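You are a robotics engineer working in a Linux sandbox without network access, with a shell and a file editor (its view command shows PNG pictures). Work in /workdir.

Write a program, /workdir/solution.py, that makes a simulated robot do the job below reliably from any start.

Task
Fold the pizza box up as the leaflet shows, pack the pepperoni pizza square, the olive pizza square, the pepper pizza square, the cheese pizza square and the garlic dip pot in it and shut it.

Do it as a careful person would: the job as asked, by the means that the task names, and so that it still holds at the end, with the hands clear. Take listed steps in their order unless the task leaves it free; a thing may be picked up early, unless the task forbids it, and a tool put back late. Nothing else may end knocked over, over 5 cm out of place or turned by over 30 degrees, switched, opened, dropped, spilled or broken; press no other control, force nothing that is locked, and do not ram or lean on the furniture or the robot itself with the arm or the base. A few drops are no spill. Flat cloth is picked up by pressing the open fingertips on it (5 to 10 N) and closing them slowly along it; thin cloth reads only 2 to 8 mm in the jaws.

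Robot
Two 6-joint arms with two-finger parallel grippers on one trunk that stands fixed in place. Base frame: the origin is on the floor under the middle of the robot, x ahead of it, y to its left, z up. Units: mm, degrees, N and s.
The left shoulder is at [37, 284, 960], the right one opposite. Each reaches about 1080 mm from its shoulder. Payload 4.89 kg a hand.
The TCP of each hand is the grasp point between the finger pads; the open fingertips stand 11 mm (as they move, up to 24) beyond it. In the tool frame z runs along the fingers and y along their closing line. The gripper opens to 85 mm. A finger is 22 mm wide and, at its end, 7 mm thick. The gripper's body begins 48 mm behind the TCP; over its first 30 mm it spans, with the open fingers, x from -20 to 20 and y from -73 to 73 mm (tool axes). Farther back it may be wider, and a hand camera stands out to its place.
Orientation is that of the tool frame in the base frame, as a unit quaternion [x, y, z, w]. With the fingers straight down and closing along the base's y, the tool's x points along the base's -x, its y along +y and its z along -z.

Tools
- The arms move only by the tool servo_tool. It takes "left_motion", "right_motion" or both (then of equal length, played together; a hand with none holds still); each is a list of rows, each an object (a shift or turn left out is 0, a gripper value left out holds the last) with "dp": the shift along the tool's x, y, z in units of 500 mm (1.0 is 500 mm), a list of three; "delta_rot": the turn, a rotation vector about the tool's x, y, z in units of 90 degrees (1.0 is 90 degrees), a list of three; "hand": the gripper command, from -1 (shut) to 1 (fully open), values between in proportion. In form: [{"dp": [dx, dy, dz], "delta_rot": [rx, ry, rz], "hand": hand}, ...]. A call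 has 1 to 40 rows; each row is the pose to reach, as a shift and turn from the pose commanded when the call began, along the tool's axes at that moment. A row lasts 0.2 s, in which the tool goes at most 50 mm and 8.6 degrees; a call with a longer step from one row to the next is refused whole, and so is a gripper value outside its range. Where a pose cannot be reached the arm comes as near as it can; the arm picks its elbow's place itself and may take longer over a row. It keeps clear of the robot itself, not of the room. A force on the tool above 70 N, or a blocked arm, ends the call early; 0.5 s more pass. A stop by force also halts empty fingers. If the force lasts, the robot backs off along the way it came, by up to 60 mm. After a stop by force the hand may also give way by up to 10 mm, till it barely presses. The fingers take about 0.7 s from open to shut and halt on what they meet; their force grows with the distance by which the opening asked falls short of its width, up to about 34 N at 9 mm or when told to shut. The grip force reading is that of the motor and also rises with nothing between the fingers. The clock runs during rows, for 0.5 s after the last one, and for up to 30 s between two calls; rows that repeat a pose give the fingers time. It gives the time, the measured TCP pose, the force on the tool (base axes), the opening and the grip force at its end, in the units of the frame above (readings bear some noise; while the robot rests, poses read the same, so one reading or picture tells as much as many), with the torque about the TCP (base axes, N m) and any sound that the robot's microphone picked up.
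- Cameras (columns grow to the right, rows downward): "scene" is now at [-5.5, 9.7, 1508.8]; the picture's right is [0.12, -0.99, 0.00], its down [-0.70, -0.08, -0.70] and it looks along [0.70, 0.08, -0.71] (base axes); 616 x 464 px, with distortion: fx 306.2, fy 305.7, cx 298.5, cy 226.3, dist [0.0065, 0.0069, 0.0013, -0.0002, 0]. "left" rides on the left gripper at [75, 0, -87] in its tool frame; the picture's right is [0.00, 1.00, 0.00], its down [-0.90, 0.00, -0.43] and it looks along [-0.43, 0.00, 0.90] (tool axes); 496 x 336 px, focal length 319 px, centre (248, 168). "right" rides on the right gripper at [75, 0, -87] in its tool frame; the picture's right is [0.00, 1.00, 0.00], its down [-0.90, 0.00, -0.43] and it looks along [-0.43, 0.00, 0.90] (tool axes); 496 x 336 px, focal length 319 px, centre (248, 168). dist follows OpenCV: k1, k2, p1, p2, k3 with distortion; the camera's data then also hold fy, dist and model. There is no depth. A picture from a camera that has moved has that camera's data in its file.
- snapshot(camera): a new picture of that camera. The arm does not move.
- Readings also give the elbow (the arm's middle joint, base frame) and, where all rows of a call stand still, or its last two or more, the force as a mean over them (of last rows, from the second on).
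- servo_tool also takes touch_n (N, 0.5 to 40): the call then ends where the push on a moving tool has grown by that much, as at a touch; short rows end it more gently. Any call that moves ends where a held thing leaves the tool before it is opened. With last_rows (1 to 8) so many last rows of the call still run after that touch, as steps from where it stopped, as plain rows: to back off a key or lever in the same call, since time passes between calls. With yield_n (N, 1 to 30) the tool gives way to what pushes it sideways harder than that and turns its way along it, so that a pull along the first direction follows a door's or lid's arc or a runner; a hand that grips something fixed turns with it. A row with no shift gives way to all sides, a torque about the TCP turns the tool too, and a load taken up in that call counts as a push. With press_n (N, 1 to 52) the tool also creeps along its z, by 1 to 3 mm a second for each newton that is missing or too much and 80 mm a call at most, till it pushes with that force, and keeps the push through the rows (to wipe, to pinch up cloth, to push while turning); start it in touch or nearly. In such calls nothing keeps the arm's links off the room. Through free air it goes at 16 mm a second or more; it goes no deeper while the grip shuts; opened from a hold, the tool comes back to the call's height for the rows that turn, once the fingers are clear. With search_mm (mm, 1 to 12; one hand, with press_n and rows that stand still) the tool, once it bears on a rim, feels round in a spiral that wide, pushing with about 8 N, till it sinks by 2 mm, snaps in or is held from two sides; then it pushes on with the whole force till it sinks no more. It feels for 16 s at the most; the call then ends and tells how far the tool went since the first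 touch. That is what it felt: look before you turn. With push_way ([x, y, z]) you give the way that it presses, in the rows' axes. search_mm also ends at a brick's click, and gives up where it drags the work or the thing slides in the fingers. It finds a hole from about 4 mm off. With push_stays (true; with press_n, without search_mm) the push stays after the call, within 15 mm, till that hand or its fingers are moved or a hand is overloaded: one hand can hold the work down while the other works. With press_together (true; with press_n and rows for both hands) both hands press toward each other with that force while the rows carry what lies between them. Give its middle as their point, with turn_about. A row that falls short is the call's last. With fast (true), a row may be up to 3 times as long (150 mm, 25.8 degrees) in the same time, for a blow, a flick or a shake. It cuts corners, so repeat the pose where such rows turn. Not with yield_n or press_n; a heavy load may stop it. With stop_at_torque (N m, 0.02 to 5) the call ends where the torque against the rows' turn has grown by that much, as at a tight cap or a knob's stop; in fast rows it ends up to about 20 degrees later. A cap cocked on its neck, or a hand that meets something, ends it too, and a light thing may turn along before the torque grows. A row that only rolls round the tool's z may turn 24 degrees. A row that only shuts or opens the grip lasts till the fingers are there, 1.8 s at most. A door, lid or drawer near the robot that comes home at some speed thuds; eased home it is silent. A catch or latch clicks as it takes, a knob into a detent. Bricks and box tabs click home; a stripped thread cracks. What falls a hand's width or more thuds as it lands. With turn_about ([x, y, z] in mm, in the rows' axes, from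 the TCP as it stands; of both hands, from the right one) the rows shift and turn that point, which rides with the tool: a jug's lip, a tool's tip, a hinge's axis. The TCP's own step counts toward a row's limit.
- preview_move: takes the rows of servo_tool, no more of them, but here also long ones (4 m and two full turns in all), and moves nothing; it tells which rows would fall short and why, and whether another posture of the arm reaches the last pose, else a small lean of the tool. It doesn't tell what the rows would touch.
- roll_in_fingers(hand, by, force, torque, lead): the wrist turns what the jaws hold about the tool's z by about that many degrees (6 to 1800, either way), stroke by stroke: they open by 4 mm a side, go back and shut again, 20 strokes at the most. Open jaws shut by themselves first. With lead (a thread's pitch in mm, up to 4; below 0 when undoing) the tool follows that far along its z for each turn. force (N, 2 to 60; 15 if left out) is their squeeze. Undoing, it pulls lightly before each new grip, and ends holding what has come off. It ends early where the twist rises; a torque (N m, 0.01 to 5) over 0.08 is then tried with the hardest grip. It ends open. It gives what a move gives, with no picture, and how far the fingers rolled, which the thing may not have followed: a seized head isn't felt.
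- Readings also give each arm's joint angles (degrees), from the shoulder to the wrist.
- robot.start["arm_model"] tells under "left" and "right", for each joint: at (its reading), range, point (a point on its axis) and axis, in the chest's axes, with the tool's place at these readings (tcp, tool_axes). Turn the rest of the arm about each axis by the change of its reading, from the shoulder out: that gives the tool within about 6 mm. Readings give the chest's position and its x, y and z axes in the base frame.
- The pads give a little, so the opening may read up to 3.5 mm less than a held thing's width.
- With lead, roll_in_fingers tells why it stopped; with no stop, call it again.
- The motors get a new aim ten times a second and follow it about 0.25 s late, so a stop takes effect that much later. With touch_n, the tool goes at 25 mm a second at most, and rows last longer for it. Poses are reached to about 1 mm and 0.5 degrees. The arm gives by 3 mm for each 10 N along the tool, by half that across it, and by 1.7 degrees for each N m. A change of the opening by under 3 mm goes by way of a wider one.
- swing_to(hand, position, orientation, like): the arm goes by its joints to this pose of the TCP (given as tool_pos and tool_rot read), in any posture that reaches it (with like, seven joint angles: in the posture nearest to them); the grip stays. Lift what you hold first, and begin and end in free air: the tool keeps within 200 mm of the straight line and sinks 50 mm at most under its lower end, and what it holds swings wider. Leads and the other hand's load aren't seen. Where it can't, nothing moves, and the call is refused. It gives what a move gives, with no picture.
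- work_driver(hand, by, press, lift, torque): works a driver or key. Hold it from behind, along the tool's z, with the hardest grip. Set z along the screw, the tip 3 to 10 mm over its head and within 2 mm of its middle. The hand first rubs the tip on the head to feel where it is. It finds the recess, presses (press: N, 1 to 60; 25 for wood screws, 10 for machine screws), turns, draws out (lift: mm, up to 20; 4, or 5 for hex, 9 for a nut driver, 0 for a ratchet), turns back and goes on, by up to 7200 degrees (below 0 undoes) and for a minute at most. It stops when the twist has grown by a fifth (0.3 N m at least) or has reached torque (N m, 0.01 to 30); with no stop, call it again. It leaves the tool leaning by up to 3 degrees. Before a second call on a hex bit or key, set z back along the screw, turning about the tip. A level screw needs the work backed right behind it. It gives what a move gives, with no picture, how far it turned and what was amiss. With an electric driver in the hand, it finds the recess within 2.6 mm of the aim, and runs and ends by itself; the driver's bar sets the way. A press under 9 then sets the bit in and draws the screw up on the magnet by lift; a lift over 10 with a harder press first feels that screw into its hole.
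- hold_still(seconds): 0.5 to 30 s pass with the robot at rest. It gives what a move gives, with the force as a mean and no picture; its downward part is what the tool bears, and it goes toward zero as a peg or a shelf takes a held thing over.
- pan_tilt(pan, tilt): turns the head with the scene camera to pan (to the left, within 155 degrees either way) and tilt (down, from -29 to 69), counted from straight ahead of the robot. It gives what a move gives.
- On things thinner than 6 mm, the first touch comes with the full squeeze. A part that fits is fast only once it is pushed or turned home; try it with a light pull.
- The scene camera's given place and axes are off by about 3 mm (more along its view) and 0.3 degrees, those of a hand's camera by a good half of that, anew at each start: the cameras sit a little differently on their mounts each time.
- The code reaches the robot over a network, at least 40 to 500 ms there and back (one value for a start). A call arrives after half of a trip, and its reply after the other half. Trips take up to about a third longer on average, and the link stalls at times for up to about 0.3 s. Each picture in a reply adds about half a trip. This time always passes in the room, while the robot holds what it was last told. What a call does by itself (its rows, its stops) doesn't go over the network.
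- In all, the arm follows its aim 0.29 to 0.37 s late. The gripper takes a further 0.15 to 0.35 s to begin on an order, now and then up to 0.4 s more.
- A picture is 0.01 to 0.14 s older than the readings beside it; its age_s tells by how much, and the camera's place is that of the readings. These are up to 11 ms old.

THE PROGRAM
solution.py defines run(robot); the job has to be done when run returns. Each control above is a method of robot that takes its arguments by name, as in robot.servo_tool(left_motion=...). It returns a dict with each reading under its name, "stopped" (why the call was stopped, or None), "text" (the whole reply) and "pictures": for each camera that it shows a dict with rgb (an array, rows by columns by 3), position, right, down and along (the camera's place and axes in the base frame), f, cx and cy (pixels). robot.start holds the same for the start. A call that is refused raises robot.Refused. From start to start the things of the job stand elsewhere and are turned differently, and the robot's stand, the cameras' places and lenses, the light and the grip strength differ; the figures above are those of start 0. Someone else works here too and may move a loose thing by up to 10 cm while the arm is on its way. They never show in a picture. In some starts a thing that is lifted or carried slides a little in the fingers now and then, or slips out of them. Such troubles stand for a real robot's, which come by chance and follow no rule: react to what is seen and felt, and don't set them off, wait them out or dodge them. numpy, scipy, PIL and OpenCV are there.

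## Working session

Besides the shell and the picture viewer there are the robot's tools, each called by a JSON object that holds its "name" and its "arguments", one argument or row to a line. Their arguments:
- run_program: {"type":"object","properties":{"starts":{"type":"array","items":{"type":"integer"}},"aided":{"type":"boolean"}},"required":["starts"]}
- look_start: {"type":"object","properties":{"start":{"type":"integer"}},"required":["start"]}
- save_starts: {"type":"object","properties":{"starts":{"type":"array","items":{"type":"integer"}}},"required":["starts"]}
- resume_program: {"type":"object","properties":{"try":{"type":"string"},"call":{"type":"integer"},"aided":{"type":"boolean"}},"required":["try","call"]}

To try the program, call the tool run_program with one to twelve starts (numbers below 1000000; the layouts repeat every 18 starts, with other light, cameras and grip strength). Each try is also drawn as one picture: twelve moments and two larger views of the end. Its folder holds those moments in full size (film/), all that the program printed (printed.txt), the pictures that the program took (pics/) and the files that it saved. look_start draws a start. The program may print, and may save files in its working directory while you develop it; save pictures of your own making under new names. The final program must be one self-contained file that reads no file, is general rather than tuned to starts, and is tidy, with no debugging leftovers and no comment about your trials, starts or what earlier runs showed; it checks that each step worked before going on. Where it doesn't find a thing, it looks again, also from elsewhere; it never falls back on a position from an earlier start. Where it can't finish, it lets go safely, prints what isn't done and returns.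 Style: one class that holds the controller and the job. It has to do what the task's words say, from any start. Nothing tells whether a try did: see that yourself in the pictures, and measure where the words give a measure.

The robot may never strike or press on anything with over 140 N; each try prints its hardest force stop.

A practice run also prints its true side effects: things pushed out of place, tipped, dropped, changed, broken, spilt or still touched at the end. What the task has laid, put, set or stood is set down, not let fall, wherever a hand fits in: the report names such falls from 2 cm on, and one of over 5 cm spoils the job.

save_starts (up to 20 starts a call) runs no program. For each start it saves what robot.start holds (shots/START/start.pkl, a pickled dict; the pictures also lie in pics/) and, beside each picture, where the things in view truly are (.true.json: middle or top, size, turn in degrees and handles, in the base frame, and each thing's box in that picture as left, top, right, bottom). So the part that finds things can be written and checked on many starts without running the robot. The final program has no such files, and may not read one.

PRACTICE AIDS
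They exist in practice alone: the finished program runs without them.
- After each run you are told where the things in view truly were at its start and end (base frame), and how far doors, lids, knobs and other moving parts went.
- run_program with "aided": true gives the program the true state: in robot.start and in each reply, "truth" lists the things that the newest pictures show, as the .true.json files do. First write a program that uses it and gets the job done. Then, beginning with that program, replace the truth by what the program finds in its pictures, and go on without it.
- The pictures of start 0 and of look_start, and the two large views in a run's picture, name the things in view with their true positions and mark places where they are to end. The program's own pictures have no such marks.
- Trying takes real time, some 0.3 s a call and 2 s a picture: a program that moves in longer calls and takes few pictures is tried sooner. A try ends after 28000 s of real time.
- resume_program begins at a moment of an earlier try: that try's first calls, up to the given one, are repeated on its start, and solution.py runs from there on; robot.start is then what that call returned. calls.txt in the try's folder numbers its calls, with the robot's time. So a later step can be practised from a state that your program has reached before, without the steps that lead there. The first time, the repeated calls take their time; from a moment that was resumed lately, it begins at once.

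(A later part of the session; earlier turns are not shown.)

```bash
cd /workdir; sed -n 430,830p final.py
```

```text
        colours = self.colours(picture, points[:, None] + normals[:, None] * across[:, None])
        cardness = colours @ CARD_TONE - 0.04 * colours[..., 1]
        drop = -gaussian_filter1d(cardness, 3, axis=1, order=1)[:, 8:-8] * 7.5
        peak, each = drop.argmax(axis=1), np.arange(len(points))
        dimmest = np.minimum(colours[each, peak + 2, 1], colours[each, peak + 14, 1])
        good = ((drop[each, peak] > 0.035) & (drop[each, peak] < 0.22) & (peak > 0) & (peak < 2 * reach)
                & (dimmest > np.percentile(picture["log"][..., 1], 95) - 1.5))
        offsets = across[peak + 8] - thickness
        return points[good], normals[good], offsets[good], 1 / (0.5 + 0.5 * pitch[good])

    def set_lid(self, slope):
        """Share the lid's slope between the creases before and after the back wall, as they do at rest."""
        wall = np.interp(slope, (0, 47, 84, 180), (0, 31, 46, 90))
        self.bent.update(back=wall, lid=slope - wall)

    def lid_slope(self):
        return self.bent["back"] + self.bent["lid"]

    def measure_lid(self, scene):
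        """Find the slope at which the lid's outline shows the most contrast; the expected one has a small lead."""
        expected, scores = self.lid_slope(), {}
        for slope in np.unique(np.clip(expected + np.arange(-36, 37, 1.5), 0, 180)):
            self.set_lid(slope)
            points, normals, _, pitch = self.silhouette(scene, ("lid", "flap", ("wing", -1), ("wing", 1)))
            inside, outside = self.colours(scene, points + normals * 1.3 * np.outer((-1, 1), pitch)[..., None])
            scores[slope] = np.minimum(np.linalg.norm(outside - inside, axis=1), 0.4).mean() * (1 - 0.004 * abs(slope - expected))
        self.set_lid(max(scores, key=scores.get))

    def fit_box(self, pictures, height=False, mounts=False):
        """Fit the box's place to its edges, if asked also the table's height and the cameras' mounts.

        Tells how firmly the edges fix the place.
        """
        mount_scatter = np.repeat([1.2, 0.002, 0.6, 0.001, 0.6, 0.001], 3)
        pull = np.r_[0.05, 0.05, 0.05, 0.05, mount_scatter ** -2]
        for leeway in (14, 8, 5):
            effects, offsets, weights = [], [], []
            for picture in pictures:
                points, normals, offset, weight = self.find_edges(picture, leeway)
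                effect = np.zeros((len(points), 22))
                effect[:, :3] = normals * (1, 1, height)
                effect[:, 3] = np.cross(points - self.origin, normals)[:, 2] / 100
                first = 4 + 6 * CAMERAS.index(picture["camera"])
                effect[:, first:first + 3] = -normals @ picture["axes"] * mounts
                effect[:, first + 3:first + 6] = np.cross(normals, points - picture["position"]) @ picture["axes"] * mounts
                effects.append(effect), offsets.append(offset), weights.append(weight)
            effect, offsets, weights = map(np.concatenate, (effects, offsets, weights))
            so_far = np.concatenate([np.zeros(4), *self.mounts.values()]) * mounts
            change = np.zeros(22)
            for spread in (8, 4, 2, 1.2, 1.2):
                trusted = effect.T * weights ** 2 / (1 + (weights * (offsets - effect @ change) / spread) ** 2) ** 2
                change = np.linalg.solve(trusted @ effect + np.diag(pull), trusted @ offsets - pull * so_far)
            self.origin = self.origin + change[:3]
            self.axes = rot(UP, np.degrees(change[3] / 100)) @ self.axes
            for camera, mount in zip(CAMERAS, change[4:].reshape(3, 6)):
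                self.mounts[camera] = self.mounts[camera] + mount
                for picture in pictures:
                    self.remount(picture, mount * (picture["camera"] == camera))
        return np.linalg.eigvalsh(trusted[[0, 1, 3]] @ effect[:, [0, 1, 3]])[0]

    def view_pose(self, hand, point, tool, distance):
        """The pose from which the hand's camera looks at a point of the base frame."""
        sight = CAMERA_PLACE + distance * CAMERA_AXIS
        tool = self.reaching(hand, [point], tool, sight)
        return point - tool @ sight, tool, 85

    def view_box(self, hand, roll, farther=0):
        """Rows that bring a hand's camera over its own end of the blank, or over the folded box."""
        if self.bent["flap"]:
            spot, distance, tool = ((0, 0, 0), 340, lean(-25, -90)) if hand == "left" else ((0, 15, 0), 320, lean(0, roll))
        elif hand == "left":
            spot, distance, tool = (0, 250, 0), 330, lean(0, roll)
        else:
            spot, distance, tool = (0, -140, 0), 310, lean(0, roll)
        return self.route(hand, [self.view_pose(hand, self.in_base(spot), self.axes @ tool, distance + farther)])

    def locate(self, **rolls):
        """Measure the box's place with the head camera and those of the hands named, each at the given roll."""
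        known = self.origin, self.axes
        for farther in (0, 0, 60, 120):
            looked_at = self.origin
            self.play({hand: self.view_box(hand, roll, farther) for hand, roll in rolls.items()})
            pictures = [self.picture(camera) for camera in ("scene", *rolls)]
            self.origin, self.axes = known
            unmoved = self.fit_box(pictures), self.origin, self.axes
            self.origin, self.axes = known
            self.search_box(pictures[0])
            firmness = self.fit_box(pictures)
            if unmoved[0] > max(firmness, 6):
                firmness, self.origin, self.axes = unmoved
            if firmness > 4 and np.linalg.norm(self.origin - looked_at) < 40:
                if self.bent["flap"]:
                    self.measure_lid(pictures[0])
                return pictures
        self.origin, self.axes = known
        self.check(False, "the box is not seen well enough")

    def look(self):
        """Measure the box's place with the left hand's camera, unless the lid stands in its way."""
        self.locate(**{"right": -90} if self.lid_slope() > 70 else {"left": 90})

    # ------------------------------------------------------------------ the table and the tray

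    def find_table_edge(self, scene):
        """The long step from light to dark between the blank and the robot."""
        best = 0
        for angle in heading(self.axes) + np.arange(-60, 50, 0.75):
            axes = rot(UP, angle)
            points = self.grid(self.origin - 170 * axes[:, 0], 220, 380, 4, axes)[:, ::3]
            light = self.colours(scene, points)[..., 1]
            step = np.clip(light[6:] - light[:-6], -0.3, 1.5).mean(axis=1) ** 2 + np.clip(light[4:-2] - light[2:-4], 0, 1).mean(axis=1)
            if step.max() > best:
                best, row, found = step.max(), step.argmax(), (axes, points, light)
        self.table_axes, points, light = found
        clear = light[row + 6] - light[row] > 0.7
        self.check(clear.sum() > 15, "the table's edge is not found")
        profile = np.median(np.exp(light[row:row + 10, clear] - light[row + 9, clear]), axis=1)
        inward = 4 * np.interp(0.8, np.maximum.accumulate(profile), np.arange(10))
        self.table_edge = points[row].mean(axis=0) + inward * self.table_axes[:, 0]

    def find_tray(self, scene):
        """The dark rectangle on the table, beside the box."""
        points, _, light = self.table_map(scene)

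        def stencil(angle):
            inner, rim, outer = (self.filled([rectangle(145 + grown, 95 + grown) @ rot(UP, angle)[:2, :2].T], 200, 5)
                                 for grown in (-16, 0, 14))
            return rim - inner, outer - rim

        score, angle = self.match(np.clip(-light / 0.9, 0, 1), stencil, np.arange(-90, 90, 3))
        depth, beside = ((points - self.table_edge) @ self.table_axes[:, axis] for axis in (0, 1))
        score *= (depth > 60) & (depth < 520) & (beside < -150) & (beside > -650)
        best = np.unravel_index(score.argmax(), score.shape)
        self.check(score[best] > 0.35, "the tray is not found")
        self.tray = points[best], rot(UP, angle[best])

    def ridge_map(self, picture, middle, half, height):
        """A level patch that high over the table: points, tone, and the tone's ridges whatever their contrast."""
        points = self.grid(middle * (1, 1, 0) + (self.origin[2] + height) * UP, half, half, 1.5)
        colours = self.colours(picture, points)
        tone = colours @ CARD_TONE
        lit = colours[..., 1] > np.percentile(picture["log"][..., 1], 95) - 2.6
        slope = np.array(np.gradient(cv2.GaussianBlur(tone, (0, 0), 0.7)))
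        way = slope / np.sqrt((slope ** 2).sum(axis=0) + 0.015 ** 2) * cv2.erode(lit.astype(np.uint8), np.ones((3, 3)))
        return points, tone, -np.gradient(way[0], axis=0) - np.gradient(way[1], axis=1)

    def find_squares(self, picture, middle, half):
        """Pizza squares by their rim of sauce."""
        @cache
        def rim(angle):
            cheese, whole = (self.filled([rectangle(26 - inset, 33 - inset) @ rot(UP, angle)[:2, :2].T], 45, 1.5)
                             for inset in (4.5, 0))
            return whole - cheese, cheese

        points, _, ridges = self.ridge_map(picture, middle, half, 20.5)
        squares = []
        while True:
            score, angle = self.match(ridges, rim, np.arange(-90, 90, 3))
            best = np.unravel_index(score.argmax(), score.shape)
            if score[best] < 0.34:
                return squares
            squares.append(Food(self.topping(picture, points[best], angle[best]) + " pizza square", points[best], angle[best]))
            ridges[np.all(abs((points - points[best]) @ rot(UP, angle[best])) < (33, 40, 1), axis=-1)] = 0

    def topping(self, picture, middle, angle):
        """What lies on a square's cheese: red discs, green rings, dark rings or nothing."""
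        colours = self.colours(picture, self.grid(middle, 19, 26, 1, rot(UP, angle)))
        tone = colours @ CARD_TONE
        dark, green = (cv2.morphologyEx(layer, cv2.MORPH_BLACKHAT, np.ones((7, 7))).mean() for layer in (colours[..., 0], tone))
        if np.mean(tone - np.percentile(tone, 25) > 0.3) > 0.15:
            return "pepperoni"
        return "cheese" if dark < 0.075 else "pepper" if green > 0.26 * dark else "olive"

    def find_pot(self, picture, middle, half):
        """The dip pot by its round, green lid."""
        circle = np.stack([cos(np.arange(360)), sin(np.arange(360))], axis=1)
        lid, outer = (self.filled([radius * circle], 36, 1.5) for radius in (24.5, 31))
        points, tone, ridges = self.ridge_map(picture, middle, half, 23.5)
        green = np.clip((np.median(picture["log"] @ CARD_TONE) - tone) / 0.25, 0, 1)
        roundness, greenness = (self.match(evidence, lambda _: (lid, outer - lid), [0])[0] for evidence in (-ridges, green))
        score = roundness * np.maximum(greenness, 0)
        return [Food(POT, points.reshape(-1, 3)[score.argmax()], None)] if score.max() > 0.11 else []

    def find_food(self, picture, middle, half):
        """The food that is seen within that distance of a point. Nothing can lie where the box's walls stand."""
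        found = self.find_squares(picture, middle, half) + self.find_pot(picture, middle, half)
        return [food for food in found if not 78 < abs(self.in_box(food.top)[:2]).max() < 128]

    def rest_pose(self, hand):
        """A pose beside the head camera's view of the table."""
        return ARM_BASE[hand] + (430, 0, 130), lean(), 85

    def survey(self):
        """Find the blank, the table's edge and the tray with the head camera."""
        for pan in (None, 10, 35, -15):
            if pan is not None:
                self.play({hand: self.route(hand, [self.rest_pose(hand)]) for hand in HANDS})
                self.robot.pan_tilt(pan=pan, tilt=45)
            scene = self.picture("scene")
            if self.search_box(scene) and self.fit_box([scene], height=True) > 2:
                self.find_table_edge(scene)
                self.find_tray(scene)
                return scene
        self.check(False, "the blank is not found")

    def feel_height(self):
        """Measure the table's height by a touch on the middle of the blank."""
        tool = self.axes.T @ self.reaching("left", [self.in_base((0, 30, 60))], self.axes @ lean(0, 90), tip_length(0) * UP)
        self.travel("left", self.at((0, 30, 100), tool), self.at((0, 30, 36), tool))
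        self.check(self.feel("left", self.at((0, 30, -25), tool), 4), "the blank is not felt")
        self.origin = self.origin + (self.tip("left")[2] - 2.4 - 9 * np.linalg.norm(tool[:2, 2])) * UP
        self.rise("left", 100)

    def look_round(self):
        """Find the things, and measure the cameras' mounts from views of the blank at two rolls of each hand."""
        overview = self.survey()
        self.feel_height()
        scene_mount = self.mounts["scene"]
        pictures = self.locate(left=0, right=0)
        origin = self.origin
        pictures += self.locate(left=90, right=-90)
        self.check(np.linalg.norm(self.origin - origin) < 8, "the blank moved between two looks")
        self.fit_box(pictures, mounts=True)
        self.remount(overview, self.mounts["scene"] - scene_mount)
        self.find_table_edge(overview)
        self.find_tray(overview)

    # ------------------------------------------------------------------ placing and holding the box

    def place_by_edge(self, depth, gap):
        """The place that far in from the table's edge whose distance from the tray along the edge is the gap."""
        middle, axes = self.tray
        corners = middle + rectangle(145, 95) @ axes[:, :2].T
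        rim = np.concatenate([np.linspace(a, b, 20) for a, b in zip(corners, np.roll(corners, 1, axis=0))])
        u, v, _ = ((rim - self.table_edge) @ self.table_axes).T
        clearance = np.clip(abs(u - depth) - 160, 0, 120) / 2
        return (self.table_edge + self.table_axes @ (depth, np.max(v - clearance) + gap, 0)) * (1, 1, 0) + self.origin * UP

    def work_place(self):
        """Middle and axes for the box: along the table's edge, or turned to the robot once the lid is up."""
        if not self.lid_up:
            return self.place_by_edge(114, 246), self.table_axes
        axes = rot(UP, 8)
        extent = 100 * abs(self.table_axes[:, 0] @ axes).sum()
        return self.place_by_edge(extent + 8, extent + 58), axes

    def well_placed(self, slack=1.0):
        """Whether the box is at its work place. It has nothing to be moved by until a side stands."""
        origin, axes = self.work_place()
        u, v, _ = (self.origin - origin) @ axes / slack
        return not self.standing_sides() or (abs(u) < 8 and -10 < v < 20 and abs(heading(axes.T @ self.axes)) < 3 * slack)

    def standing_sides(self):
        return [su for su in (-1, 1) if self.bent["side", su]]

    def carry(self):
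        """Slide the box to its work place by a side."""
        su = self.standing_sides()[0]
        slope = self.bent["side", su]

        def grip(height, opening):
            return self.at((su * (96.5 + height * cos(slope)), 0, height), lean(0, 90, su * (90 - slope)), opening)

        self.travel("left", grip(120, 44), grip(64, 44))
        self.check(not self.feel("left", grip(27, 44), 3), "the fingers met the box")
        self.move("left", [grip(27, opening) for opening in (30, 15, 0, 0, 0, 0)])
        self.check(1.5 < self.opening("left") < 8, "the side is not in the fingers")
        self.origin, self.axes = self.work_place()
        self.move("left", [grip(28, 0)], step=14, turn=3)
        self.move("left", [grip(28, opening) for opening in (15, 30, 40, 40)])
        self.rise("left", 110)

    def arrange(self):
        """Move the box until it lies where both hands can work on it."""
        self.release()
        self.park("right")
        for _ in range(4):
            self.look()
            if self.well_placed():
                return
            self.park("right")
            self.carry()
        self.check(False, "the box does not slide into place")

    def hold(self, hand, spot, tool, look=True, **rolls):
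        """Have a hand press the box's floor down, and measure the box with the other, whose roll is given."""
        def holding():
            return self.force(hand)[2] > 15 and np.linalg.norm(self.tip(hand)[:2] - spot) < 16 and self.well_placed(2)

        if self.holder == hand and holding():
            return self.locate(**rolls) if look else None
        for _ in range(3):
            self.release()
            if not self.well_placed(2):
                self.arrange()
            leaned = self.axes.T @ self.reaching(hand, [self.in_base((*spot, 110))], self.axes @ tool, tip_length(0) * UP)
            self.play({other: self.view_box(other, roll) for other, roll in rolls.items()})
            self.travel(hand, self.at((*spot, 110), leaned), self.at((*spot, 60), leaned))
            self.holder = hand
            if self.feel(hand, self.at((*spot, -8), leaned), 5) and self.tip(hand)[2] < 14:
                self.press(hand, 31, shift=1.5 * unit(self.in_box(ARM_BASE[hand]) * (1, 1, 0)))
            if look:
                self.locate(**rolls)
            if holding():
                return
        self.check(False, "the box cannot be held down")

    def release(self):
        if self.holder:
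            self.rise(self.holder, 120)
        self.holder = None

    # ------------------------------------------------------------------ lifting flat panels

    def pad_pose(self, edge, inward, camera, depth, height):
        """Jaws half open, with the outer finger's pad that far inward of an edge and the camera toward a side."""
        across = inward * cos(5) + UP * sin(5)
        tool = frame(inward * sin(5) - UP * cos(5), across)
        if tool[:, 0] @ camera < 0:
            tool = tool @ rot(UP, 180)
        return self.at(edge + inward * depth + UP * height + across * 25, tool, 50)

    def engage(self, hand, edge, inward, camera, depth, newtons, approach=False):
        """Set the outer finger on the table and push its pad against the edge. Tells how far inward that is."""
        pose = partial(self.pad_pose, edge, inward, camera, depth - 8)
        if approach:
            self.travel(hand, pose(75), pose(28))
        else:
            self.move(hand, [pose(7)])
        self.check(self.feel(hand, pose(-8), 3), "no table beside the edge")
        height = self.tip(hand)[2]
        self.check(height < (5.3 if approach else 12), "something lies beside the edge")
        past_table = height < 1.8             # then it is the inner finger that has met the card
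        self.press(hand, newtons, inward, 5 * inward + (2.8 - height if past_table else -0.7) * UP, rows=9)
        return (self.tip(hand) - edge) @ inward - self.opening(hand) / 2

    @staticmethod
    def preload(angle, push):
        """How far to aim beyond a panel's edge (inward, up) to push along the panel and to bend its crease."""
        return (5 * min(1, angle / 18) * panel_way(angle + 90) - push * panel_way(angle)) / (3.2, 2.2)

    def scoop(self, hand, edge, inward, camera, length, angle):
        """Lift a panel by the friction of a pad on its edge and let it spring back. Tells where the edge was."""
        plane = np.stack([inward, UP], axis=1)
        rim = lambda a: length * panel_way(a) + 1.5 * panel_way(a - 90)
        depth = 0
        for attempt in range(6):
            depth = self.engage(hand, edge, inward, camera, depth, 16, approach=attempt == 0)
            self.check(abs(depth) < 14, "the edge is not where it was seen")
            start = rim(0) + self.preload(0, -self.force(hand) @ inward)
            self.move(hand, [self.shifted(hand, plane @ (rim(a) + self.preload(a, 18 + attempt) - start))
                             for a in np.r_[0, 0, np.linspace(0, angle, int(angle / 3.8) + 1)]])
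            held = self.force(hand) @ plane @ panel_way(angle) > 3
            self.move(hand, [self.shifted(hand, plane @ step) for step in ((-10, 2), (length * (cos(angle) - 1) - 18, -4))])
            self.aim[hand] = self.pose(hand)
            if held:
                return depth
        self.check(False, "the edge slips off the finger")

    # ------------------------------------------------------------------ the steps of the leaflet

    def fold_side(self):
        """Fold a side far past upright, so that it springs back to stand.

        The near side comes first, unless the holding hand would have to lean over it to reach the box.
        """
        if self.standing_sides():
            su = -self.standing_sides()[0]
            self.arrange()
        else:
            su = 1 if self.span("right", self.at((-18, -55, 110), lean(33, -90))) > REACH + 15 else -1
        spot = (-18, -55) if su < 0 else (0, -15) if self.standing_sides() else (-18, -15)
        self.hold("right", spot, self.within_reach("right", (*spot, 110), [lean(33, -90, -a) for a in range(0, 25, 3)]), left=90)
        edge, inward, hand, first, over = np.array([su * 144.5, spot[1] + 43, 0]), -su * U, "left", 38, 148
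        plane = np.stack([inward, UP], axis=1)
        depth = self.scoop(hand, edge, inward, V, 48, first)
        depth = self.engage(hand, edge, inward, V, depth, 11)
        self.check(abs(depth) < 16, "the side's edge is not felt")
        rest = 0.6 * (first - 13)
        rim = lambda a: 48 * panel_way(a) + 1.5 * panel_way(a - 90)
        tip = lambda a: rim(a) - (rim(rest)[1] + 0.9) * panel_way(max(a, 85))
        path = lambda a: tip(a) + self.preload(a, np.interp(a, (15, 40, 70), (9, 5, 0)))
        start = tip(rest) + self.preload(0, -self.force(hand) @ inward)
        self.move(hand, [self.shifted(hand, plane @ (path(a) - start))
                         for a in np.r_[np.linspace(rest, 50, 7), np.linspace(50, over, 11)[1:]]])
        goal = self.pad_pose(edge, inward, V, depth + tip(over)[0] - tip(rest)[0], 1.5 + tip(over)[1])[0]
        self.move(hand, [self.shifted(hand, 1.15 * (goal - self.pose(hand)[0]) @ self.axes)] * 15)
        resisted = np.linalg.norm(self.force(hand)) > 4
        way_back = [path(a) - path(over) for a in np.linspace(over, 0.55 * over, 5)[1:]]
        way_back += [way_back[-1] + step for step in ((-8, 10), (-12, 50))]
        self.move(hand, [self.shifted(hand, plane @ step) for step in way_back])
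        self.aim[hand] = self.pose(hand)
        self.check(resisted, "the side slipped off the finger")
        self.bent.update({("side", su): 84, ("ear", su, 1): -10, ("ear", su, -1): -10})

    def fold_ear(self, su, sv):
        """Sweep an ear inward and pinch it flat against its side; it springs back square."""
        if sv > 0:
            self.hold("right", (0, -15), lean(33, -90), look=su < 0, left=90)
            hand, tool = "left", lean(0, 90)
        else:
```

```bash
cd /workdir; sed -n 830,1270p final.py
```

```text
        else:
            self.hold("left", (0, 45), lean(-20, 90), look=su > 0, right=-90)
            hand, tool = "right", self.within_reach("right", (su * 141, -138, 70), [lean(a, -90) for a in range(0, 41, 4)])

        def finger(u, v, opening, z=12):
            return self.at((su * (u + opening / 2), sv * v, z), tool, opening)

        self.travel(hand, finger(137, 138, 8, 75))
        self.move(hand, [finger(142, 134, 8)])
        sweep = ((100, 137), (78, 130), (70, 112), (66, 92), (62, 78), (71, 74))
        self.move(hand, [finger(u, v, 42) for u, v in sweep] + [finger(85, 74, 14)] * 8, step=18)
        self.move(hand, [finger(69, 74, 46)] * 3 + [finger(62, 85, 46), finger(66, 122, 46, 16), finger(66, 122, 46, 64),
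                                                    finger(70, 97, 46, 62)], step=25)
        standing = self.feel(hand, finger(70, 97, 46, 34), 2)
        self.rise(hand, 80)
        self.check(standing, "the ear is not felt across its corner")
        self.bent["ear", su, sv] = 90

    def raise_front(self):
        """Raise the front wall and bend its inner wall down over the ears; both spring back halfway."""
        self.hold("left", (0, 45), lean(-20, 90), look=not self.bent["inner"], right=-90)
        hand = "right"
        if not self.bent["inner"]:
            self.scoop(hand, np.array([0, -201.0, 0]), V, U, 48, 68)
            self.bent.update(top=12, inner=12)

        def face(wall, bend, distance):
            """A point (v, z) on the inner wall's outside, for the front wall's angle and the bend after it."""
            return (FRONT_CREASE + 48 * panel_way(wall) + 6.8 * panel_way(wall + bend / 2)
                    + distance * panel_way(wall + bend) + 1.5 * panel_way(wall + bend - 90))

        def behind(wall, bend):
            """Where the shut fingertips are when a finger's back bears on the inner wall's end."""
            angle, step, back = wall + bend, np.array([12, 6]), np.array([6.5, 0])
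            overlap = np.interp(angle, (25, 45, 70, 110, 180), (11, 19, 17, 11, 4))
            point = face(wall, bend, 44.7) - overlap * panel_way(max(angle, 90)) - step
            if angle > 90:
                point += panel_way(angle - 90) * max(0, (step - back) @ panel_way(angle - 90))
            return np.array([point[0], max(point[1], 2.5)])

        def fingers(points):
            return [self.at((0, *point), lean(0, 180)) for point in points]

        walls = np.r_[0, 2, 5, 9, np.linspace(14, 90, 14)]
        bends = np.interp(walls, (0, 5, 20, 45, 65, 90), (40, 45, 52, 57, 66, 78))
        self.travel(hand, *fingers([behind(0, 20) + (-8, 30)]))
        self.move(hand, fingers([behind(0, 20) - (gap, 0) for gap in (6, 2)] + [behind(0, bend) for bend in (26, 32, 37)]
                                + list(map(behind, walls, bends)) + [behind(90, 86), (-62, 57), (-58, 57)]))
        self.move(hand, fingers([(-97, 56) + 33 * panel_way(angle) for angle in np.linspace(184, 230, 10)]))
        resisted = self.force(hand)[2] > 2.5
        self.rise(hand, 115)
        self.check(resisted, "the front wall slipped off the fingers")
        self.bent.update(front=50, top=32, inner=32)

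    def lock_front(self):
        """Set the front wall upright, close the fingers on its two layers and press the tabs into their slots."""
        self.hold("left", (0, 45), lean(-20, 90), look=False, right=-90)
        hand = "right"

        def jaws(v, z, tilt, opening):
            """The leading corner of the outer finger's pad at a point."""
            middle = rot(U, tilt) @ (0, opening / 2, 9 * sin(0.4 * tilt))
            return self.at((0, v, z) + middle, lean(tilt, 180, -0.4 * tilt), stepped(opening))

        def astride(opening, tilt=0):
            return self.at((0, FRONT_CREASE[0] + 3.4, 25 - tilt / 18), lean(0, 180, tilt), opening)

        raising = [(-127, 31, 50, 80), (-117, 41, 50, 80), (-104.5, 44, 50, 80), (-104.5, 44, 50, 44)]
        turning = [(-104.5, 44, 50, 44), (-104.5, 40, 42, 44), (-104.5, 35, 31, 41), (-104.5, 32, 20, 33)]
        closing = [(-104.5, 32, 20, 33), (-104, 31, 9, 23), (-103.5, 28, 0, 17), (-103, 22, 0, 12)]
        self.travel(hand, jaws(-180, 85, 50, 80), jaws(-158, 42, 50, 80))
        self.move(hand, [jaws(-136, 23, 50, 80)], step=12)
        for stages in (raising, turning, closing):
            self.move(hand, [jaws(*stage) for stage in refined(np.array(stages), 3)])
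        for opening in (7, 3):
            self.move(hand, [astride(opening)] * 3 + [astride(opening, -54)], turn=6)
            for newtons in (20, 35, 48):
                if self.clicks < 2:
                    self.press(hand, newtons, rows=8)
            if self.clicks >= 2:
                break
            self.move(hand, [self.shifted(hand, 12 * UP)], step=4)
        self.move(hand, [self.shifted(hand, opening=opening) for opening in (24, 24, 55, 55, 55)])
        self.rise(hand, 110)
        self.check(self.clicks >= 2, "the tabs did not click into their slots")
        self.bent.update({"front": 89, "top": 85, "inner": 94, ("side", -1): 89, ("side", 1): 89})

    def hold_for_lid(self):
        self.hold("right", (-15, 20), lean(30, 180, -22), left=0)

    def raise_back(self):
        """Hook the flap up, take it in the fingers and swing the lid until the back wall stands."""
        self.hold_for_lid()
        hand = "left"
        crease, rest = np.array([-100.5, 1.5]), self.lid_slope()

        def on_flap(wall, lid, flap, distance):
            """A point (-v, z) of the flap."""
            return crease + 48 * panel_way(wall) + 193 * panel_way(wall + lid) + distance * panel_way(wall + lid + flap)

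        def hook(slope, flap, overlap):
            return self.pad_pose(np.zeros(3), -V, -U, *(on_flap(0.55 * slope, 0.45 * slope, flap, 39) - (1, overlap)))

        def grip(wall, lid, flap, opening, aside=0):
            depth, height = on_flap(wall, lid, flap, 19)
            return self.at((0, -depth - aside, height), lean(wall + lid + flap - 90), opening)

        lifting = ((0, 34, 14), (0, 42, 14), (1, 48, 14), (3, 50, 14), (6, 50, 14), (10, 50, 14), (15, 48, 15),
                   (21, 45, 16), (28, 42, 17), (35, 39, 18), (42, 36, 19), (49, 34, 20), (55, 33, 21))
        if self.bent["flap"]:
            self.travel(hand, hook(rest, 0, -80))
        else:
            crease[0] += self.scoop(hand, np.array([0, 381.5, 0]), -V, -U, 39, 55)
            self.bent["flap"] = 25
        self.play({hand: self.rows(hand, [hook(rest, 0, -4), hook(rest, 25, 14)], step=10)
                   + [hook(*stage) for stage in lifting if stage[0] >= min(rest, 55)]})
        self.move(hand, [grip(30, 25, 33, opening, opening / 2) for opening in (36, 22, 8, 0, 0, 0)])
        self.check(self.opening(hand) > 1.5, "the flap is not in the fingers")
        self.move(hand, [grip(wall, 25 - 10 * part, 33 - 33 * part, 0) for wall, part in np.linspace((30, 0), (90, 1), 13)[1:]])
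        self.play({hand: [self.shifted(hand)] * 13}, press_n=7, push_way=[0, 0, -1])
        self.move(hand, [grip(wall, 10, max(0, 80 - wall), 0) for wall in np.linspace(91, 56, 8)[1:]]
                  + [grip(56, 10, 24, opening) for opening in (30, 60, 80)])
        self.move(hand, [self.shifted(hand, (0, 20, 60))], step=15)
        self.bent.update(back=31, lid=16, flap=6)
        self.lid_up = True

    def on_lid(self, tip, tool, opening, sag=0):
        """The pose for a point and axes given in the frame of the lid, held up from where it sags to (sag 1)."""
        wall, slope = 35 + (self.bent["back"] - 35) * sag, rot(U, 55 + (self.lid_slope() - 55) * sag)
        return self.at((0, 101.5 + 48 * cos(wall), 1.5 + 48 * sin(wall)) + slope @ tip, slope @ tool, opening)

    def bend_by_grip(self, pose, angle, rest, opening):
        """Take a panel in the left fingers, turn it about its crease, let it come back and let go."""
        place, tool, _ = outside = pose(0, 80, 65, 1)
        self.travel("left", (place + self.axes @ (-45, 0, 65), tool, 80), outside)
        self.move("left", [pose(0, 80, 45, 1)])
        self.check(not self.feel("left", pose(0, 80, 0, 1), 4), "the fingers met the lid")
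        self.move("left", [pose(0, closing, 0, closing / 80) for closing in (70, 50, 25, 0, 0, 0, 0)])
        self.check(self.opening("left") > 1.5, "the card is not in the fingers")
        self.move("left", [pose(a, 0, 0) for a in np.linspace(0, angle, int(angle / 7.5) + 1)[1:]] + [pose(angle, 0, 0)] * 5)
        self.move("left", [pose(a, 0, 0) for a in np.linspace(angle, rest, 9)[1:]]
                  + [pose(rest, opening, back) for back in (0, 0, 0, 30, 60, 85)])

    def fold_wing(self, su):
        """Turn a wing of the lid in, then pinch it flat against the lid; it springs back just past square."""
        self.hold_for_lid()
        tool = frame(np.array([-su * sin(18), -cos(18), 0]), -UP)

        def gripping(angle, opening, back, sag=0):
            turn = rot(V, -su * angle)
            return self.on_lid(su * 92 * U + turn @ ((su * 21, 153, 0) - back * tool[:, 2]), turn @ tool, opening, sag)

        def straddling(angle, opening, back=0, sag=0):
            rolled = tool @ rot(UP, -su * angle)
            pad = np.array([su * 68, 163, -1.5 - 11 * sin(angle) - 34 * sag])
            return self.on_lid(pad - rolled[:, 1] * opening / 2 - back * tool[:, 2], rolled, opening, sag)

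        if not self.bent["wing", su]:
            self.bend_by_grip(gripping, 130, 70, 30)
            self.bent["wing", su] = 70
        place, tool_outside, _ = outside = straddling(0, 80, 105, 1)
        self.travel("left", (place + self.axes @ (-30, 0, 50), tool_outside, 80), outside)
        self.move("left", [straddling(0, 80, 0, 1)])
        closing = ((44, 80), (44, 66), (44, 54), (40, 44), (34, 35), (27, 26), (18, 17), (8, 10))
        for _ in range(3):
            self.move("left", [straddling(0, 80)] + [straddling(*stage) for stage in closing] + [straddling(0, 6)] * 12)
            pinched = self.opening("left") < 12
            self.move("left", [straddling(0, opening) for opening in (20, 40, 60, 80, 80)])
            if pinched:
                break
        self.move("left", [straddling(0, 80, 0, 0.7), straddling(0, 80, 110, 0.7)], step=25)
        self.rise("left", 300)
        self.check(pinched, "the wing is not pinched flat")
        self.bent["wing", su] = 98

    def fold_flap(self):
        self.hold_for_lid()

        def gripping(angle, opening, back, sag=0):
            turn = rot(U, angle)
            return self.on_lid(193 * V + turn @ V * (17 + back), turn @ frame(-V, -UP), opening, sag)

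        self.bend_by_grip(gripping, 115, 60, 50)
        self.bent["flap"] = 62
        self.release()

    # ------------------------------------------------------------------ packing

    def look_for_food(self, point, half, distance):
        """Look at a spot with the right hand's camera, over the fingers, and tell the food around it."""
        self.travel("right", self.view_pose("right", point + 0.1 * distance * self.axes[:, 1], self.axes @ lean(0, -90), distance))
        return self.find_food(self.picture("right"), point, half)

    def in_the_box(self, food):
        return abs(self.in_box(food.top)[:2]).max() < 100

    def contents(self):
        """Measure the box and tell the food in it."""
        picture = self.locate(right=-90)[1]
        return list(filter(self.in_the_box, self.find_food(picture, self.origin, 130)))

    def in_slot(self, food, name):
        """Whether the food lies in the slot of that name, clear of the other slots and of the lid's wings and flap."""
        off = abs(self.in_box(food.top)[:2] - SLOTS[name])
        if POT in (food.name, name):
            return food.name == name and off.max() < 30
        return off.max() < 6 and abs(sin(food.heading - heading(self.axes))) < sin(9)

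    def seek(self, name):
        """Find a thing outside the box: on the tray, else around it. Failing that, another of its shape will do."""
        middle, (across, along, _) = self.tray[0], self.axes.T
        spots = (middle, (middle + self.origin) / 2, middle + 150 * across, middle - 150 * across, middle - 150 * along,
                 self.origin + 200 * across, self.origin - 160 * across)
        others = []
        for spot in spots:
            seen = [food for food in self.look_for_food(spot, 230, 360) if not self.in_the_box(food)]
            others += [food for food in seen if POT not in (food.name, name)]
            for food in seen:
                if food.name == name:
                    return food
        self.check(others, f"the {name} is not found")
        return others[0]

    def grasp(self, food, slot):
        """Tool axes for taking the food and for setting it down, leaned alike about the line of the jaws."""
        away = food.top - ARM_BASE["right"]
        first, last = (np.degrees(np.arctan2(-away[0], away[1])), -90) if food.name == POT else (food.heading, 0)
        first = (first + 135) % 180 - 135
        for tilt in range(0, 41, 4):
            put = self.axes @ rot(UP, last) @ lean(tilt, -90, -min(6, tilt / 2) * (slot[0] > 0))
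            for take in (rot(UP, first + turn) @ lean(tilt, -90) for turn in (0, 180)):
                ends = [(point + 55 * UP, tool) for point, tool in ((food.top, take), (self.in_base((*slot, 20)), put))]
                if (all(self.span("right", (point - 20 * tool[:, 2], tool)) < REACH for point, tool in ends)
                        and abs(heading(self.wrist("right", *ends[0])[1].T @ take)) < 160):
                    return self.axes.T @ take, self.axes.T @ put, 11 + 9 * sin(tilt)
        self.check(False, f"the {food.name} is out of reach")

    def pick(self, food, slot):
        """Look at the food from close by and take it. Gives the tool axes and fingertip height for its slot."""
        hand, width = "right", 50 if food.name == POT else 52

        def around(lift, opening):
            return self.at((*self.in_box(food.top)[:2], height + lift), take, width)[:2] + (opening,)

        for _ in range(3):
            take, put, height = self.grasp(food, slot)
            self.travel(hand, around(80, 85))
            near = [seen for seen in self.find_food(self.picture(hand), food.top, 60 if self.in_the_box(food) else 150)
                    if (seen.name == POT) == (food.name == POT) and self.in_the_box(seen) == self.in_the_box(food)]
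            self.check(near, f"the {food.name} is gone")
            expected, food = food, min(near, key=lambda seen: np.linalg.norm(seen.top - food.top) - 60 * (seen.name == food.name))
            if np.linalg.norm(food.top - expected.top) < 12:
                break
        take, put, height = self.grasp(food, slot)
        wide = width + (8 if self.in_the_box(food) else 15)
        self.move(hand, [around(55, wide)] + [around(55 if self.in_the_box(food) else 25, wide)] * 2)
        self.check(not self.feel(hand, around(0, wide), 3), "the fingers met something beside the food")
        self.move(hand, [around(0, width - 5)] * 5)
        self.check(abs(self.opening(hand) - width) < 3.5, f"the {food.name} is not in the fingers")
        self.taken_from = self.pose(hand)
        return put, height

    def check_grip(self):
        """Make sure that the food is still in the fingers."""
        if self.opening("right") < 47.5:
            self.taken_from = None
        self.check(self.taken_from, "the food slipped out of the fingers")

    def set_down(self, place, tool):
        """Lower the food toward a pose of the hand until it bears, and let go of it."""
        hand = "right"
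        self.travel(hand, (place + 62 * UP, tool, None), (place + 52 * UP, tool, None))
        self.check_grip()
        bears = self.feel(hand, (place - 8 * UP, tool, None), 2.5)
        self.check_grip()
        self.check(bears and self.pose(hand)[0][2] < place[2] + 12, "the food does not go down into its place")
        self.move(hand, [self.shifted(hand, opening=self.opening(hand) + 8)] * 3)
        self.taken_from = None
        self.move(hand, [self.shifted(hand, lift * UP) for lift in (12, 40, 75)], step=20)
        self.aim[hand] = self.pose(hand)

    def place(self, slot, tool, height):
        """Carry what the right hand holds low over the table and the front wall, and set it down in a slot."""
        hand, start = "right", self.tip("right")[:2]

        def over(spot, lift):
            return self.at((*spot, height - 1 + lift), tool, 51)[:2] + (None,)

        self.move(hand, [self.shifted(hand, lift * UP) for lift in (12, 36)], step=15)
        self.check_grip()
        if abs(start).max() > 190:
            self.travel(hand, over(start * 150 / abs(start).max(), 36))
            self.check_grip()
        if abs(start).max() > 100:
            self.move(hand, [self.shifted(hand, 26 * UP)])
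        origin = self.origin
        self.search_box(self.picture("scene"))
        self.check(np.all(self.origin == origin), "the box has been moved")
        self.set_down(*over(slot, 0)[:2])

    def pack(self, name):
        """Fill the slots up to that of the thing named, and put right what lies askew in the box."""
        due = list(SLOTS)[:list(SLOTS).index(name) + 1]
        self.park("left")
        for _ in range(5):
            inside = self.contents()
            if not self.well_placed(2.5):
                self.arrange()
                self.park("left")
                continue
            free = [slot for slot in due if not any(self.in_slot(food, slot) for food in inside)]
            if not free:
                return
            strays = [(np.linalg.norm(self.in_box(food.top)[:2] - SLOTS[slot]), slot, food) for food in inside for slot in free
                      if (food.name == POT) == (slot == POT) and not any(self.in_slot(food, other) for other in due)]
            _, slot, food = min(strays, key=lambda stray: stray[0]) if strays else (0, free[0], self.seek(free[0]))
            self.place(SLOTS[slot], *self.pick(food, SLOTS[slot]))
        self.check(False, f"the {name} does not stay in its place")

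    # ------------------------------------------------------------------ shutting

    def horn(self, v, z):
        """The right fingers, shut and leaned toward the lid, with the leading corner of their tips at a point."""
        return self.at((0, v - 11 * cos(25), z - 11 * sin(25)), lean(25, -90))

    def behind_lid(self, wall, lid, tilt, opening, distance, gap=0):
        """The left hand's upper finger on the lid's outside, that far from the lid's crease."""
        slope = wall + lid
        across = panel_way(180 - tilt)
        clear = 1.5 + gap + max(0, 6.5 * across @ panel_way(slope + 90))
        point = (-101.5, 1.5) + 48 * panel_way(wall) + distance * panel_way(slope) + clear * panel_way(slope - 90)
        depth, height = point - across * opening / 2
        return self.at((0, -depth, height), lean(-tilt), stepped(opening))

    def swing_lid(self):
        """Push the lid over until its wings are inside the sides. The right fingers keep the box from sliding."""
        self.travel("right", self.horn(-150, 100), self.horn(-130, 39))
        self.travel("left", self.at((0, 330, 290), lean(-30)), self.at((0, 350, 150), lean(-60)))
        self.move("left", [self.behind_lid(33, 18, 60, 0, 50, 35)])
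        self.move("right", [self.horn(-104, 39)], step=10)
        stages = np.array([(33, 18, 60, 0, 50, 12), (40, 24, 58, 0, 50, 0), (58, 30, 50, 0, 50, 0), (76, 35, 40, 10, 50, 0),
                           (89, 40, 30, 40, 52, 0), (91, 50, 24, 58, 58, 0), (91, 62, 20, 68, 64, 0), (91, 73, 18, 72, 67, 0)])
        self.set_lid(84)
        self.move("left", [self.behind_lid(*stage) for stage in refined(stages, 3)])
        self.check(np.linalg.norm(self.force("left")) < 10, "the lid catches on the sides")

    def tuck_flap(self):
        """Push the flap upright with the right fingers and keep it so while the left hand lowers the lid."""
        self.move("right", [self.horn(-128, 42), self.horn(-130, 93), self.horn(-108, 93)], step=20)
        self.move("right", [self.horn(-94, 85), self.horn(-81, 82)], step=4)
        stages = refined(np.array([(0, -81, 82), (5.5, -83, 67), (9.5, -87, 64), (13, -95, 64), (16, -106, 66)]), 4)
        blocked = self.play({"left": [self.shifted("left", -drop * UP) for drop, _, _ in stages],
                             "right": [self.horn(v, z) for _, v, z in stages]}, touch_n=14)
        self.check(not blocked, "the flap does not go in behind the front wall")

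    def shut(self):
        """Swing the lid over, tuck its flap in behind the front wall and press it home."""
        self.arrange()
        self.swing_lid()
        self.tuck_flap()
        self.move("right", [self.horn(-112, 70), self.horn(-112, 100), self.horn(-60, 100)], step=20)
        self.feel("right", self.horn(-60, 48), 12)
        self.check(self.tip("right")[2] < 58, "the lid does not go down")
        self.move("left", [self.shifted("left", lift * UP, 82) for lift in (0, 0, 0, 10, 30, 60, 100)])
        self.rise("right", 110)
        self.robot.hold_still(seconds=3)
        self.feel("right", self.horn(-60, 48), 2)
        shut = self.tip("right")[2] < 60
        self.rise("right", 110)
        self.check(shut, "the lid does not stay shut")

    # ------------------------------------------------------------------ the whole job

    def steps(self):
        """What is to be done, in its order."""
        where = {-1: "near", 1: "far"}
        steps = [("find the blank and the tray", self.look_round)]
        steps += [(f"fold the {which} side up", self.fold_side) for which in ("first", "second")]
        steps += [(f"fold the {where[su]} {end} ear in", partial(self.fold_ear, su, sv))
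                  for su, sv, end in ((-1, 1, "back"), (1, 1, "back"), (1, -1, "front"), (-1, -1, "front"))]
        steps += [("fold the front wall up", self.raise_front), ("lock the front wall", self.lock_front)]
        steps += [("fold the back wall up", self.raise_back), ("bring the box within reach", self.arrange)]
        steps += [(f"fold the lid's {where[su]} wing in", partial(self.fold_wing, su)) for su in (1, -1)]
        steps += [("fold the lid's flap in", self.fold_flap)]
        steps += [(f"pack the {name}", partial(self.pack, name)) for name in SLOTS]
        return steps + [("shut the box", self.shut)]

    def put_back(self):
        """Return the food in the right hand to where it was taken from."""
        if self.taken_from:
            self.rise("right", 76)
            self.set_down(*self.taken_from)

    def back_off(self, hand):
        """Open the fingers a little and draw them back along themselves."""
        if self.tip(hand)[2] < 280:
            opening, back = min(85, self.opening(hand) + 10), -self.aim[hand][1][:, 2] @ self.axes
            self.move(hand, [self.shifted(hand, distance * back, opening) for distance in (2, 2, 2, 15, 40, 75, 110)])
            self.rise(hand, 130 if hand == "right" else 280)

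    def park(self, hand):
        self.travel(hand, self.rest_pose(hand))

    def let_go(self):
        """Set down what is carried, open the fingers and take both hands away from the work."""
        hands = HANDS if self.holder == "right" else HANDS[::-1]
        for stage in [self.put_back] + [partial(move, hand) for hand in hands for move in (self.back_off, self.park)]:
            self.aim = {hand: self.pose(hand) for hand in HANDS}
            try:
                stage()
            except (RuntimeError, self.robot.Refused) as trouble:
                print(f"While letting go: {trouble}.")
        self.holder = self.taken_from = None

    def attempt(self, name, step):
        """Try a step up to three times, letting go and looking again after each failure. Tells whether it worked."""
        for again in range(3):
            try:
                if again and self.box_seen:
                    self.look()
                step()
                return True
            except (RuntimeError, self.robot.Refused) as trouble:
                print(f"Could not {name}: {trouble}.")
                self.let_go()
        return False

    def run(self):
        steps = self.steps()
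        while steps and self.attempt(*steps[0]):
            steps.pop(0)
        if steps:
            print("Not done:", "; ".join(name for name, _ in steps))
        else:
            self.park("right")
            self.park("left")
            print("The box is folded, packed and shut.")


def run(robot):
    PizzaBoxJob(robot).run()
```

```bash
cd /workdir; cat devtail.py; cat mk.py; cat e4.py; ls runs/048_start68; cat runs/048_start68/printed.txt | tail -20
```

```text
# ======================= development tail (not part of the final program)
import pickle, time, traceback
np.set_printoptions(precision=1,suppress=True,linewidth=220)
class Rob:
    def __init__(s,r): s.r=r; s.start=r.start; s.Refused=r.Refused; s.n=0; s.T={}; s.fresh={}; s.note(r.start)
    def note(s,o):
        t=o.get('truth')
        if t:
            if isinstance(t,dict): t=t['things']
            d={x['name']:x for x in t}; s.T.update(d); s.fresh.update(d)
    def __getattr__(s,k):
        f=getattr(s.r,k)
        def g(**kw):
            o=f(**kw); s.n+=1
            if k=='snapshot': s.note(o)
            else: s.fresh={}
            return o
        return g
KEEP=('aim','clicks','lid_up','holder','origin','axes','box_seen','bent','table_edge','table_axes','tray','mounts','taken_from')
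class Dev(PizzaBoxJob):
    npic=0
    def state(s): return {k:getattr(s,k) for k in KEEP}
    def send(s,motions,options):
        import sys as _s
        f=_s._getframe(1); names=[]
        while f:
            n=f.f_code.co_name
            if n not in('play','move','send','feel','travel','<dictcomp>','<lambda>'): names.append(f'{n}:{f.f_lineno}')
            if len(names)>=1: break
            f=f.f_back
        super().send(motions,options)
        st=s.now['stopped'] or ''
        for h,x in motions.items():
            o='left' if h=='right' else 'right'
            print(f"#{s.robot.n} {s.now['time']:.0f}s {names[0]} {h[0]} tip{s.tip(h)} e{s.axes.T@(s.pose(h)[0]-x[-1][0])} F{s.force(h)} w{s.opening(h):.0f} g{s.now[h+'_gripper_force']:.0f} j{s.now[h+'_joint angles'][-1]:.0f}"+(f" oF{s.force(o)}" if len(motions)==1 and s.holder else ''),'TOUCH' if 'as was asked' in st else st[:110],*[l[:200] for l in s.now['text'].split('\n') if any(k in l.lower() for k in('heard','short','out of reach'))])
        if s.aided and names[0].split(':')[0] in s.WATCH or (s.aided and s.step_no in s.WATCH):
            for c in s.WATCHCAM: s.picture(c)
            print('      ->',s.truth())
    WATCH=(); WATCHCAM=('scene','right'); step_no=-1; TRIES=3
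    def picture(s,camera):
        p=super().picture(camera)
        pickle.dump(dict(pic={k:v for k,v in p.items() if k!='log'},state=s.state(),truth=dict(s.robot.fresh)),open(f'p{s.robot.n:03d}_{camera}.pkl','wb'))
        return p
    def truth(s):
        b=s.robot.fresh.get('pizza box')
        e='' if not b else f"err{np.r_[s.axes.T@(s.origin-[*b['centre'][:2],740]),heading(s.axes)-b['yaw']]}"
        return e+' '+' '.join(''.join(w[0] for w in n[10:].split()).upper()+'=%.0f'%x['now'] for n,x in sorted(s.robot.fresh.items()) if 'now' in x and abs(x['now'])>2)
    def fit_box(s,pictures,**kw):
        q=super().fit_box(pictures,**kw)
        print(f"   FIT {''.join(p['camera'][0] for p in pictures)} {kw or ''} q={q:.1f} {s.origin} {heading(s.axes):.1f}",s.truth())
        return q
    def measure_lid(s,p):
        super().measure_lid(p); print('   LID %.1f'%s.lid_slope())
    def find_food(s,p,*a):
        F=super().find_food(p,*a); T=s.robot.fresh
        print('   FOOD',*[f"{f.name[:7]}{s.in_box(f.top)[:2]}"+('' if f.heading is None else '%.0f'%((f.heading-heading(s.axes)+90)%180-90))+(f" e{s.axes[:2,:2].T@(f.top[:2]-T[f.name]['centre'][:2])};" if f.name in T else ';') for f in F])
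        return F
    def attempt(s,name,step):
        k=[n for n,_ in s.steps()].index(name)
        print('STEP',k,name,'call',s.robot.n); pickle.dump(s.state(),open(f's{k}.pkl','wb'))
        s.step_no=k
        if s.TRIES==1:
            try: step(); ok=True
            except (RuntimeError,s.robot.Refused) as t: print('Could not',name,t); _print('Could not',name,str(t)[:100]); s.picture('left'); s.picture('right'); ok=False
        else: ok=super().attempt(name,step)
        if s.aided: s.picture('scene'); print('   AFTER',k,s.truth())
        return ok
    def check(s,c,t):
        if not c: print('   FAILED',t,'call',s.robot.n); _print(f"{s.now['time']:.0f}s #{s.robot.n} {t}"[:120])
        PizzaBoxJob.check(c,t)
    aided=property(lambda s:bool(s.robot.T))
_log=open('log.txt','w')
_print=print
def print(*a,**k): _print(*a,file=_log,flush=True)
import sys
src=open('final.py').read()
if 'def run(robot)' in src: src=src[:src.index('def run(robot)')]
open('solution.py','w').write(src+open('devtail.py').read()+open(sys.argv[1]).read())
def run(robot):
    j=Dev(Rob(robot))
    try: j.run()
    except Exception: print(traceback.format_exc()); _print(traceback.format_exc()[-300:])
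calls.txt
film
film.png
log.txt
p001_scene.pkl
p006_scene.pkl
p007_left.pkl
p008_right.pkl
p010_scene.pkl
p011_left.pkl
p012_right.pkl
p013_scene.pkl
p019_scene.pkl
p020_left.pkl
p032_scene.pkl
p036_scene.pkl
p037_left.pkl
p046_scene.pkl
p047_left.pkl
p053_scene.pkl
p054_left.pkl
p066_scene.pkl
p073_scene.pkl
p074_left.pkl
p081_scene.pkl
p088_scene.pkl
p095_scene.pkl
p096_right.pkl
p103_scene.pkl
p110_scene.pkl
p112_scene.pkl
p113_right.pkl
p123_scene.pkl
p135_scene.pkl
p142_scene.pkl
p143_left.pkl
p155_scene.pkl
p159_scene.pkl
p160_left.pkl
p169_scene.pkl
p170_left.pkl
p171_scene.pkl
p177_scene.pkl
p178_left.pkl
p191_scene.pkl
p193_scene.pkl
p194_left.pkl
p207_scene.pkl
p209_scene.pkl
p210_left.pkl
p218_scene.pkl
p221_scene.pkl
p222_right.pkl
p224_right.pkl
p226_right.pkl
p233_scene.pkl
p239_scene.pkl
p240_right.pkl
p241_scene.pkl
p244_scene.pkl
p245_right.pkl
p247_right.pkl
p249_right.pkl
p256_scene.pkl
p262_scene.pkl
p263_right.pkl
p264_scene.pkl
p267_scene.pkl
p268_right.pkl
p270_right.pkl
p272_right.pkl
p279_scene.pkl
p285_scene.pkl
p286_right.pkl
p287_scene.pkl
p290_scene.pkl
p291_right.pkl
p293_right.pkl
p295_right.pkl
p302_scene.pkl
p308_scene.pkl
p309_right.pkl
p310_scene.pkl
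p313_scene.pkl
p314_right.pkl
p316_right.pkl
p318_right.pkl
p327_scene.pkl
p328_left.pkl
p331_scene.pkl
p332_right.pkl
p334_right.pkl
p336_right.pkl
p343_scene.pkl
p349_scene.pkl
p350_right.pkl
p351_scene.pkl
p354_scene.pkl
p355_left.pkl
p371_scene.pkl
pics
printed.txt
s0.pkl
s1.pkl
s10.pkl
s11.pkl
s12.pkl
s13.pkl
s14.pkl
s15.pkl
s16.pkl
s17.pkl
s18.pkl
s19.pkl
s2.pkl
s3.pkl
s4.pkl
s5.pkl
s6.pkl
s7.pkl
s8.pkl
s9.pkl
solution.py
693s #321 the garlic dip pot is not in the fingers
```

```bash
cd /workdir; grep -n "Could not" runs/048_start68/log.txt; grep -n "#31[0-9]\|#32[0-9]" runs/048_start68/log.txt | cut -c1-260 | head -40
```

```text
362:Could not pack the garlic dip pot: the garlic dip pot is not in the fingers.
348:#311 676s park:1231 l tip[-205.5  425.2  339. ] e[0.  0.2 0.1] F[-0.6  0.4  0. ] w85 g0 j-18 
349:#312 677s locate:511 r tip[ -0.5 -48.2 191.1] e[-0.6 -0.7 -0.2] F[ 0.7 -0.7 -0.7] w85 g0 j-78 
354:#315 682s look_for_food:1020 r tip[  24.1 -319.5  228.5] e[0.1 0.7 1.1] F[-0.5  0.9  0.3] w85 g0 j-98 
356:#317 686s pick:1076 r tip[ 119.1 -294.5  102.3] e[0.8 0.6 1.3] F[ 0.1  0.9 -0.5] w85 g0 j-9 
358:#319 688s pick:1085 r tip[ 119.4 -293.5   40. ] e[0.9 0.1 0.8] F[0.5 1.  0.6] w65 g0 j-9 
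359:#320 690s pick:1086 r tip[ 119.2 -293.6   13.8] e[ 0.7 -0.  -0.4] F[0.2 0.9 0.2] w65 g0 j-9 
360:#321 693s pick:1087 r tip[ 119.3 -293.6    9.7] e[ 0.8 -0.  -0.3] F[ 0.  -0.6 -0.3] w45 g0 j-9 
363:#322 695s back_off:1227 r tip[ 117.5 -293.2  122.3] e[-1.4  0.4  0.7] F[-1.   0.1  0.2] w55 g0 j-9 
364:#323 697s rise:298 r tip[ 118.7 -293.6  141.8] e[ 0.4 -0.2 -0.1] F[-0.5  0.3 -0.2] w55 g0 j-9 
365:#324 700s park:1231 r tip[-328.6 -404.3  339.6] e[0.4 1.8 0.8] F[ 0.   0.7 -0.4] w85 g0 j-18 
366:#325 702s park:1231 l tip[-205.4  424.9  339. ] e[0.  0.1 0.1] F[-1.2  0.3 -0.2] w85 g0 j-18 
367:#326 705s locate:511 l tip[ -0.1  23.3 219.3] e[-0.1 -0.7 -0.5] F[-0.2 -0.9  0.4] w85 g0 j111 
371:#329 710s park:1231 l tip[-205.7  423.2  339.4] e[0.3 0.1 0.5] F[ 0.5 -0.4 -0.1] w85 g0 j-18 
```

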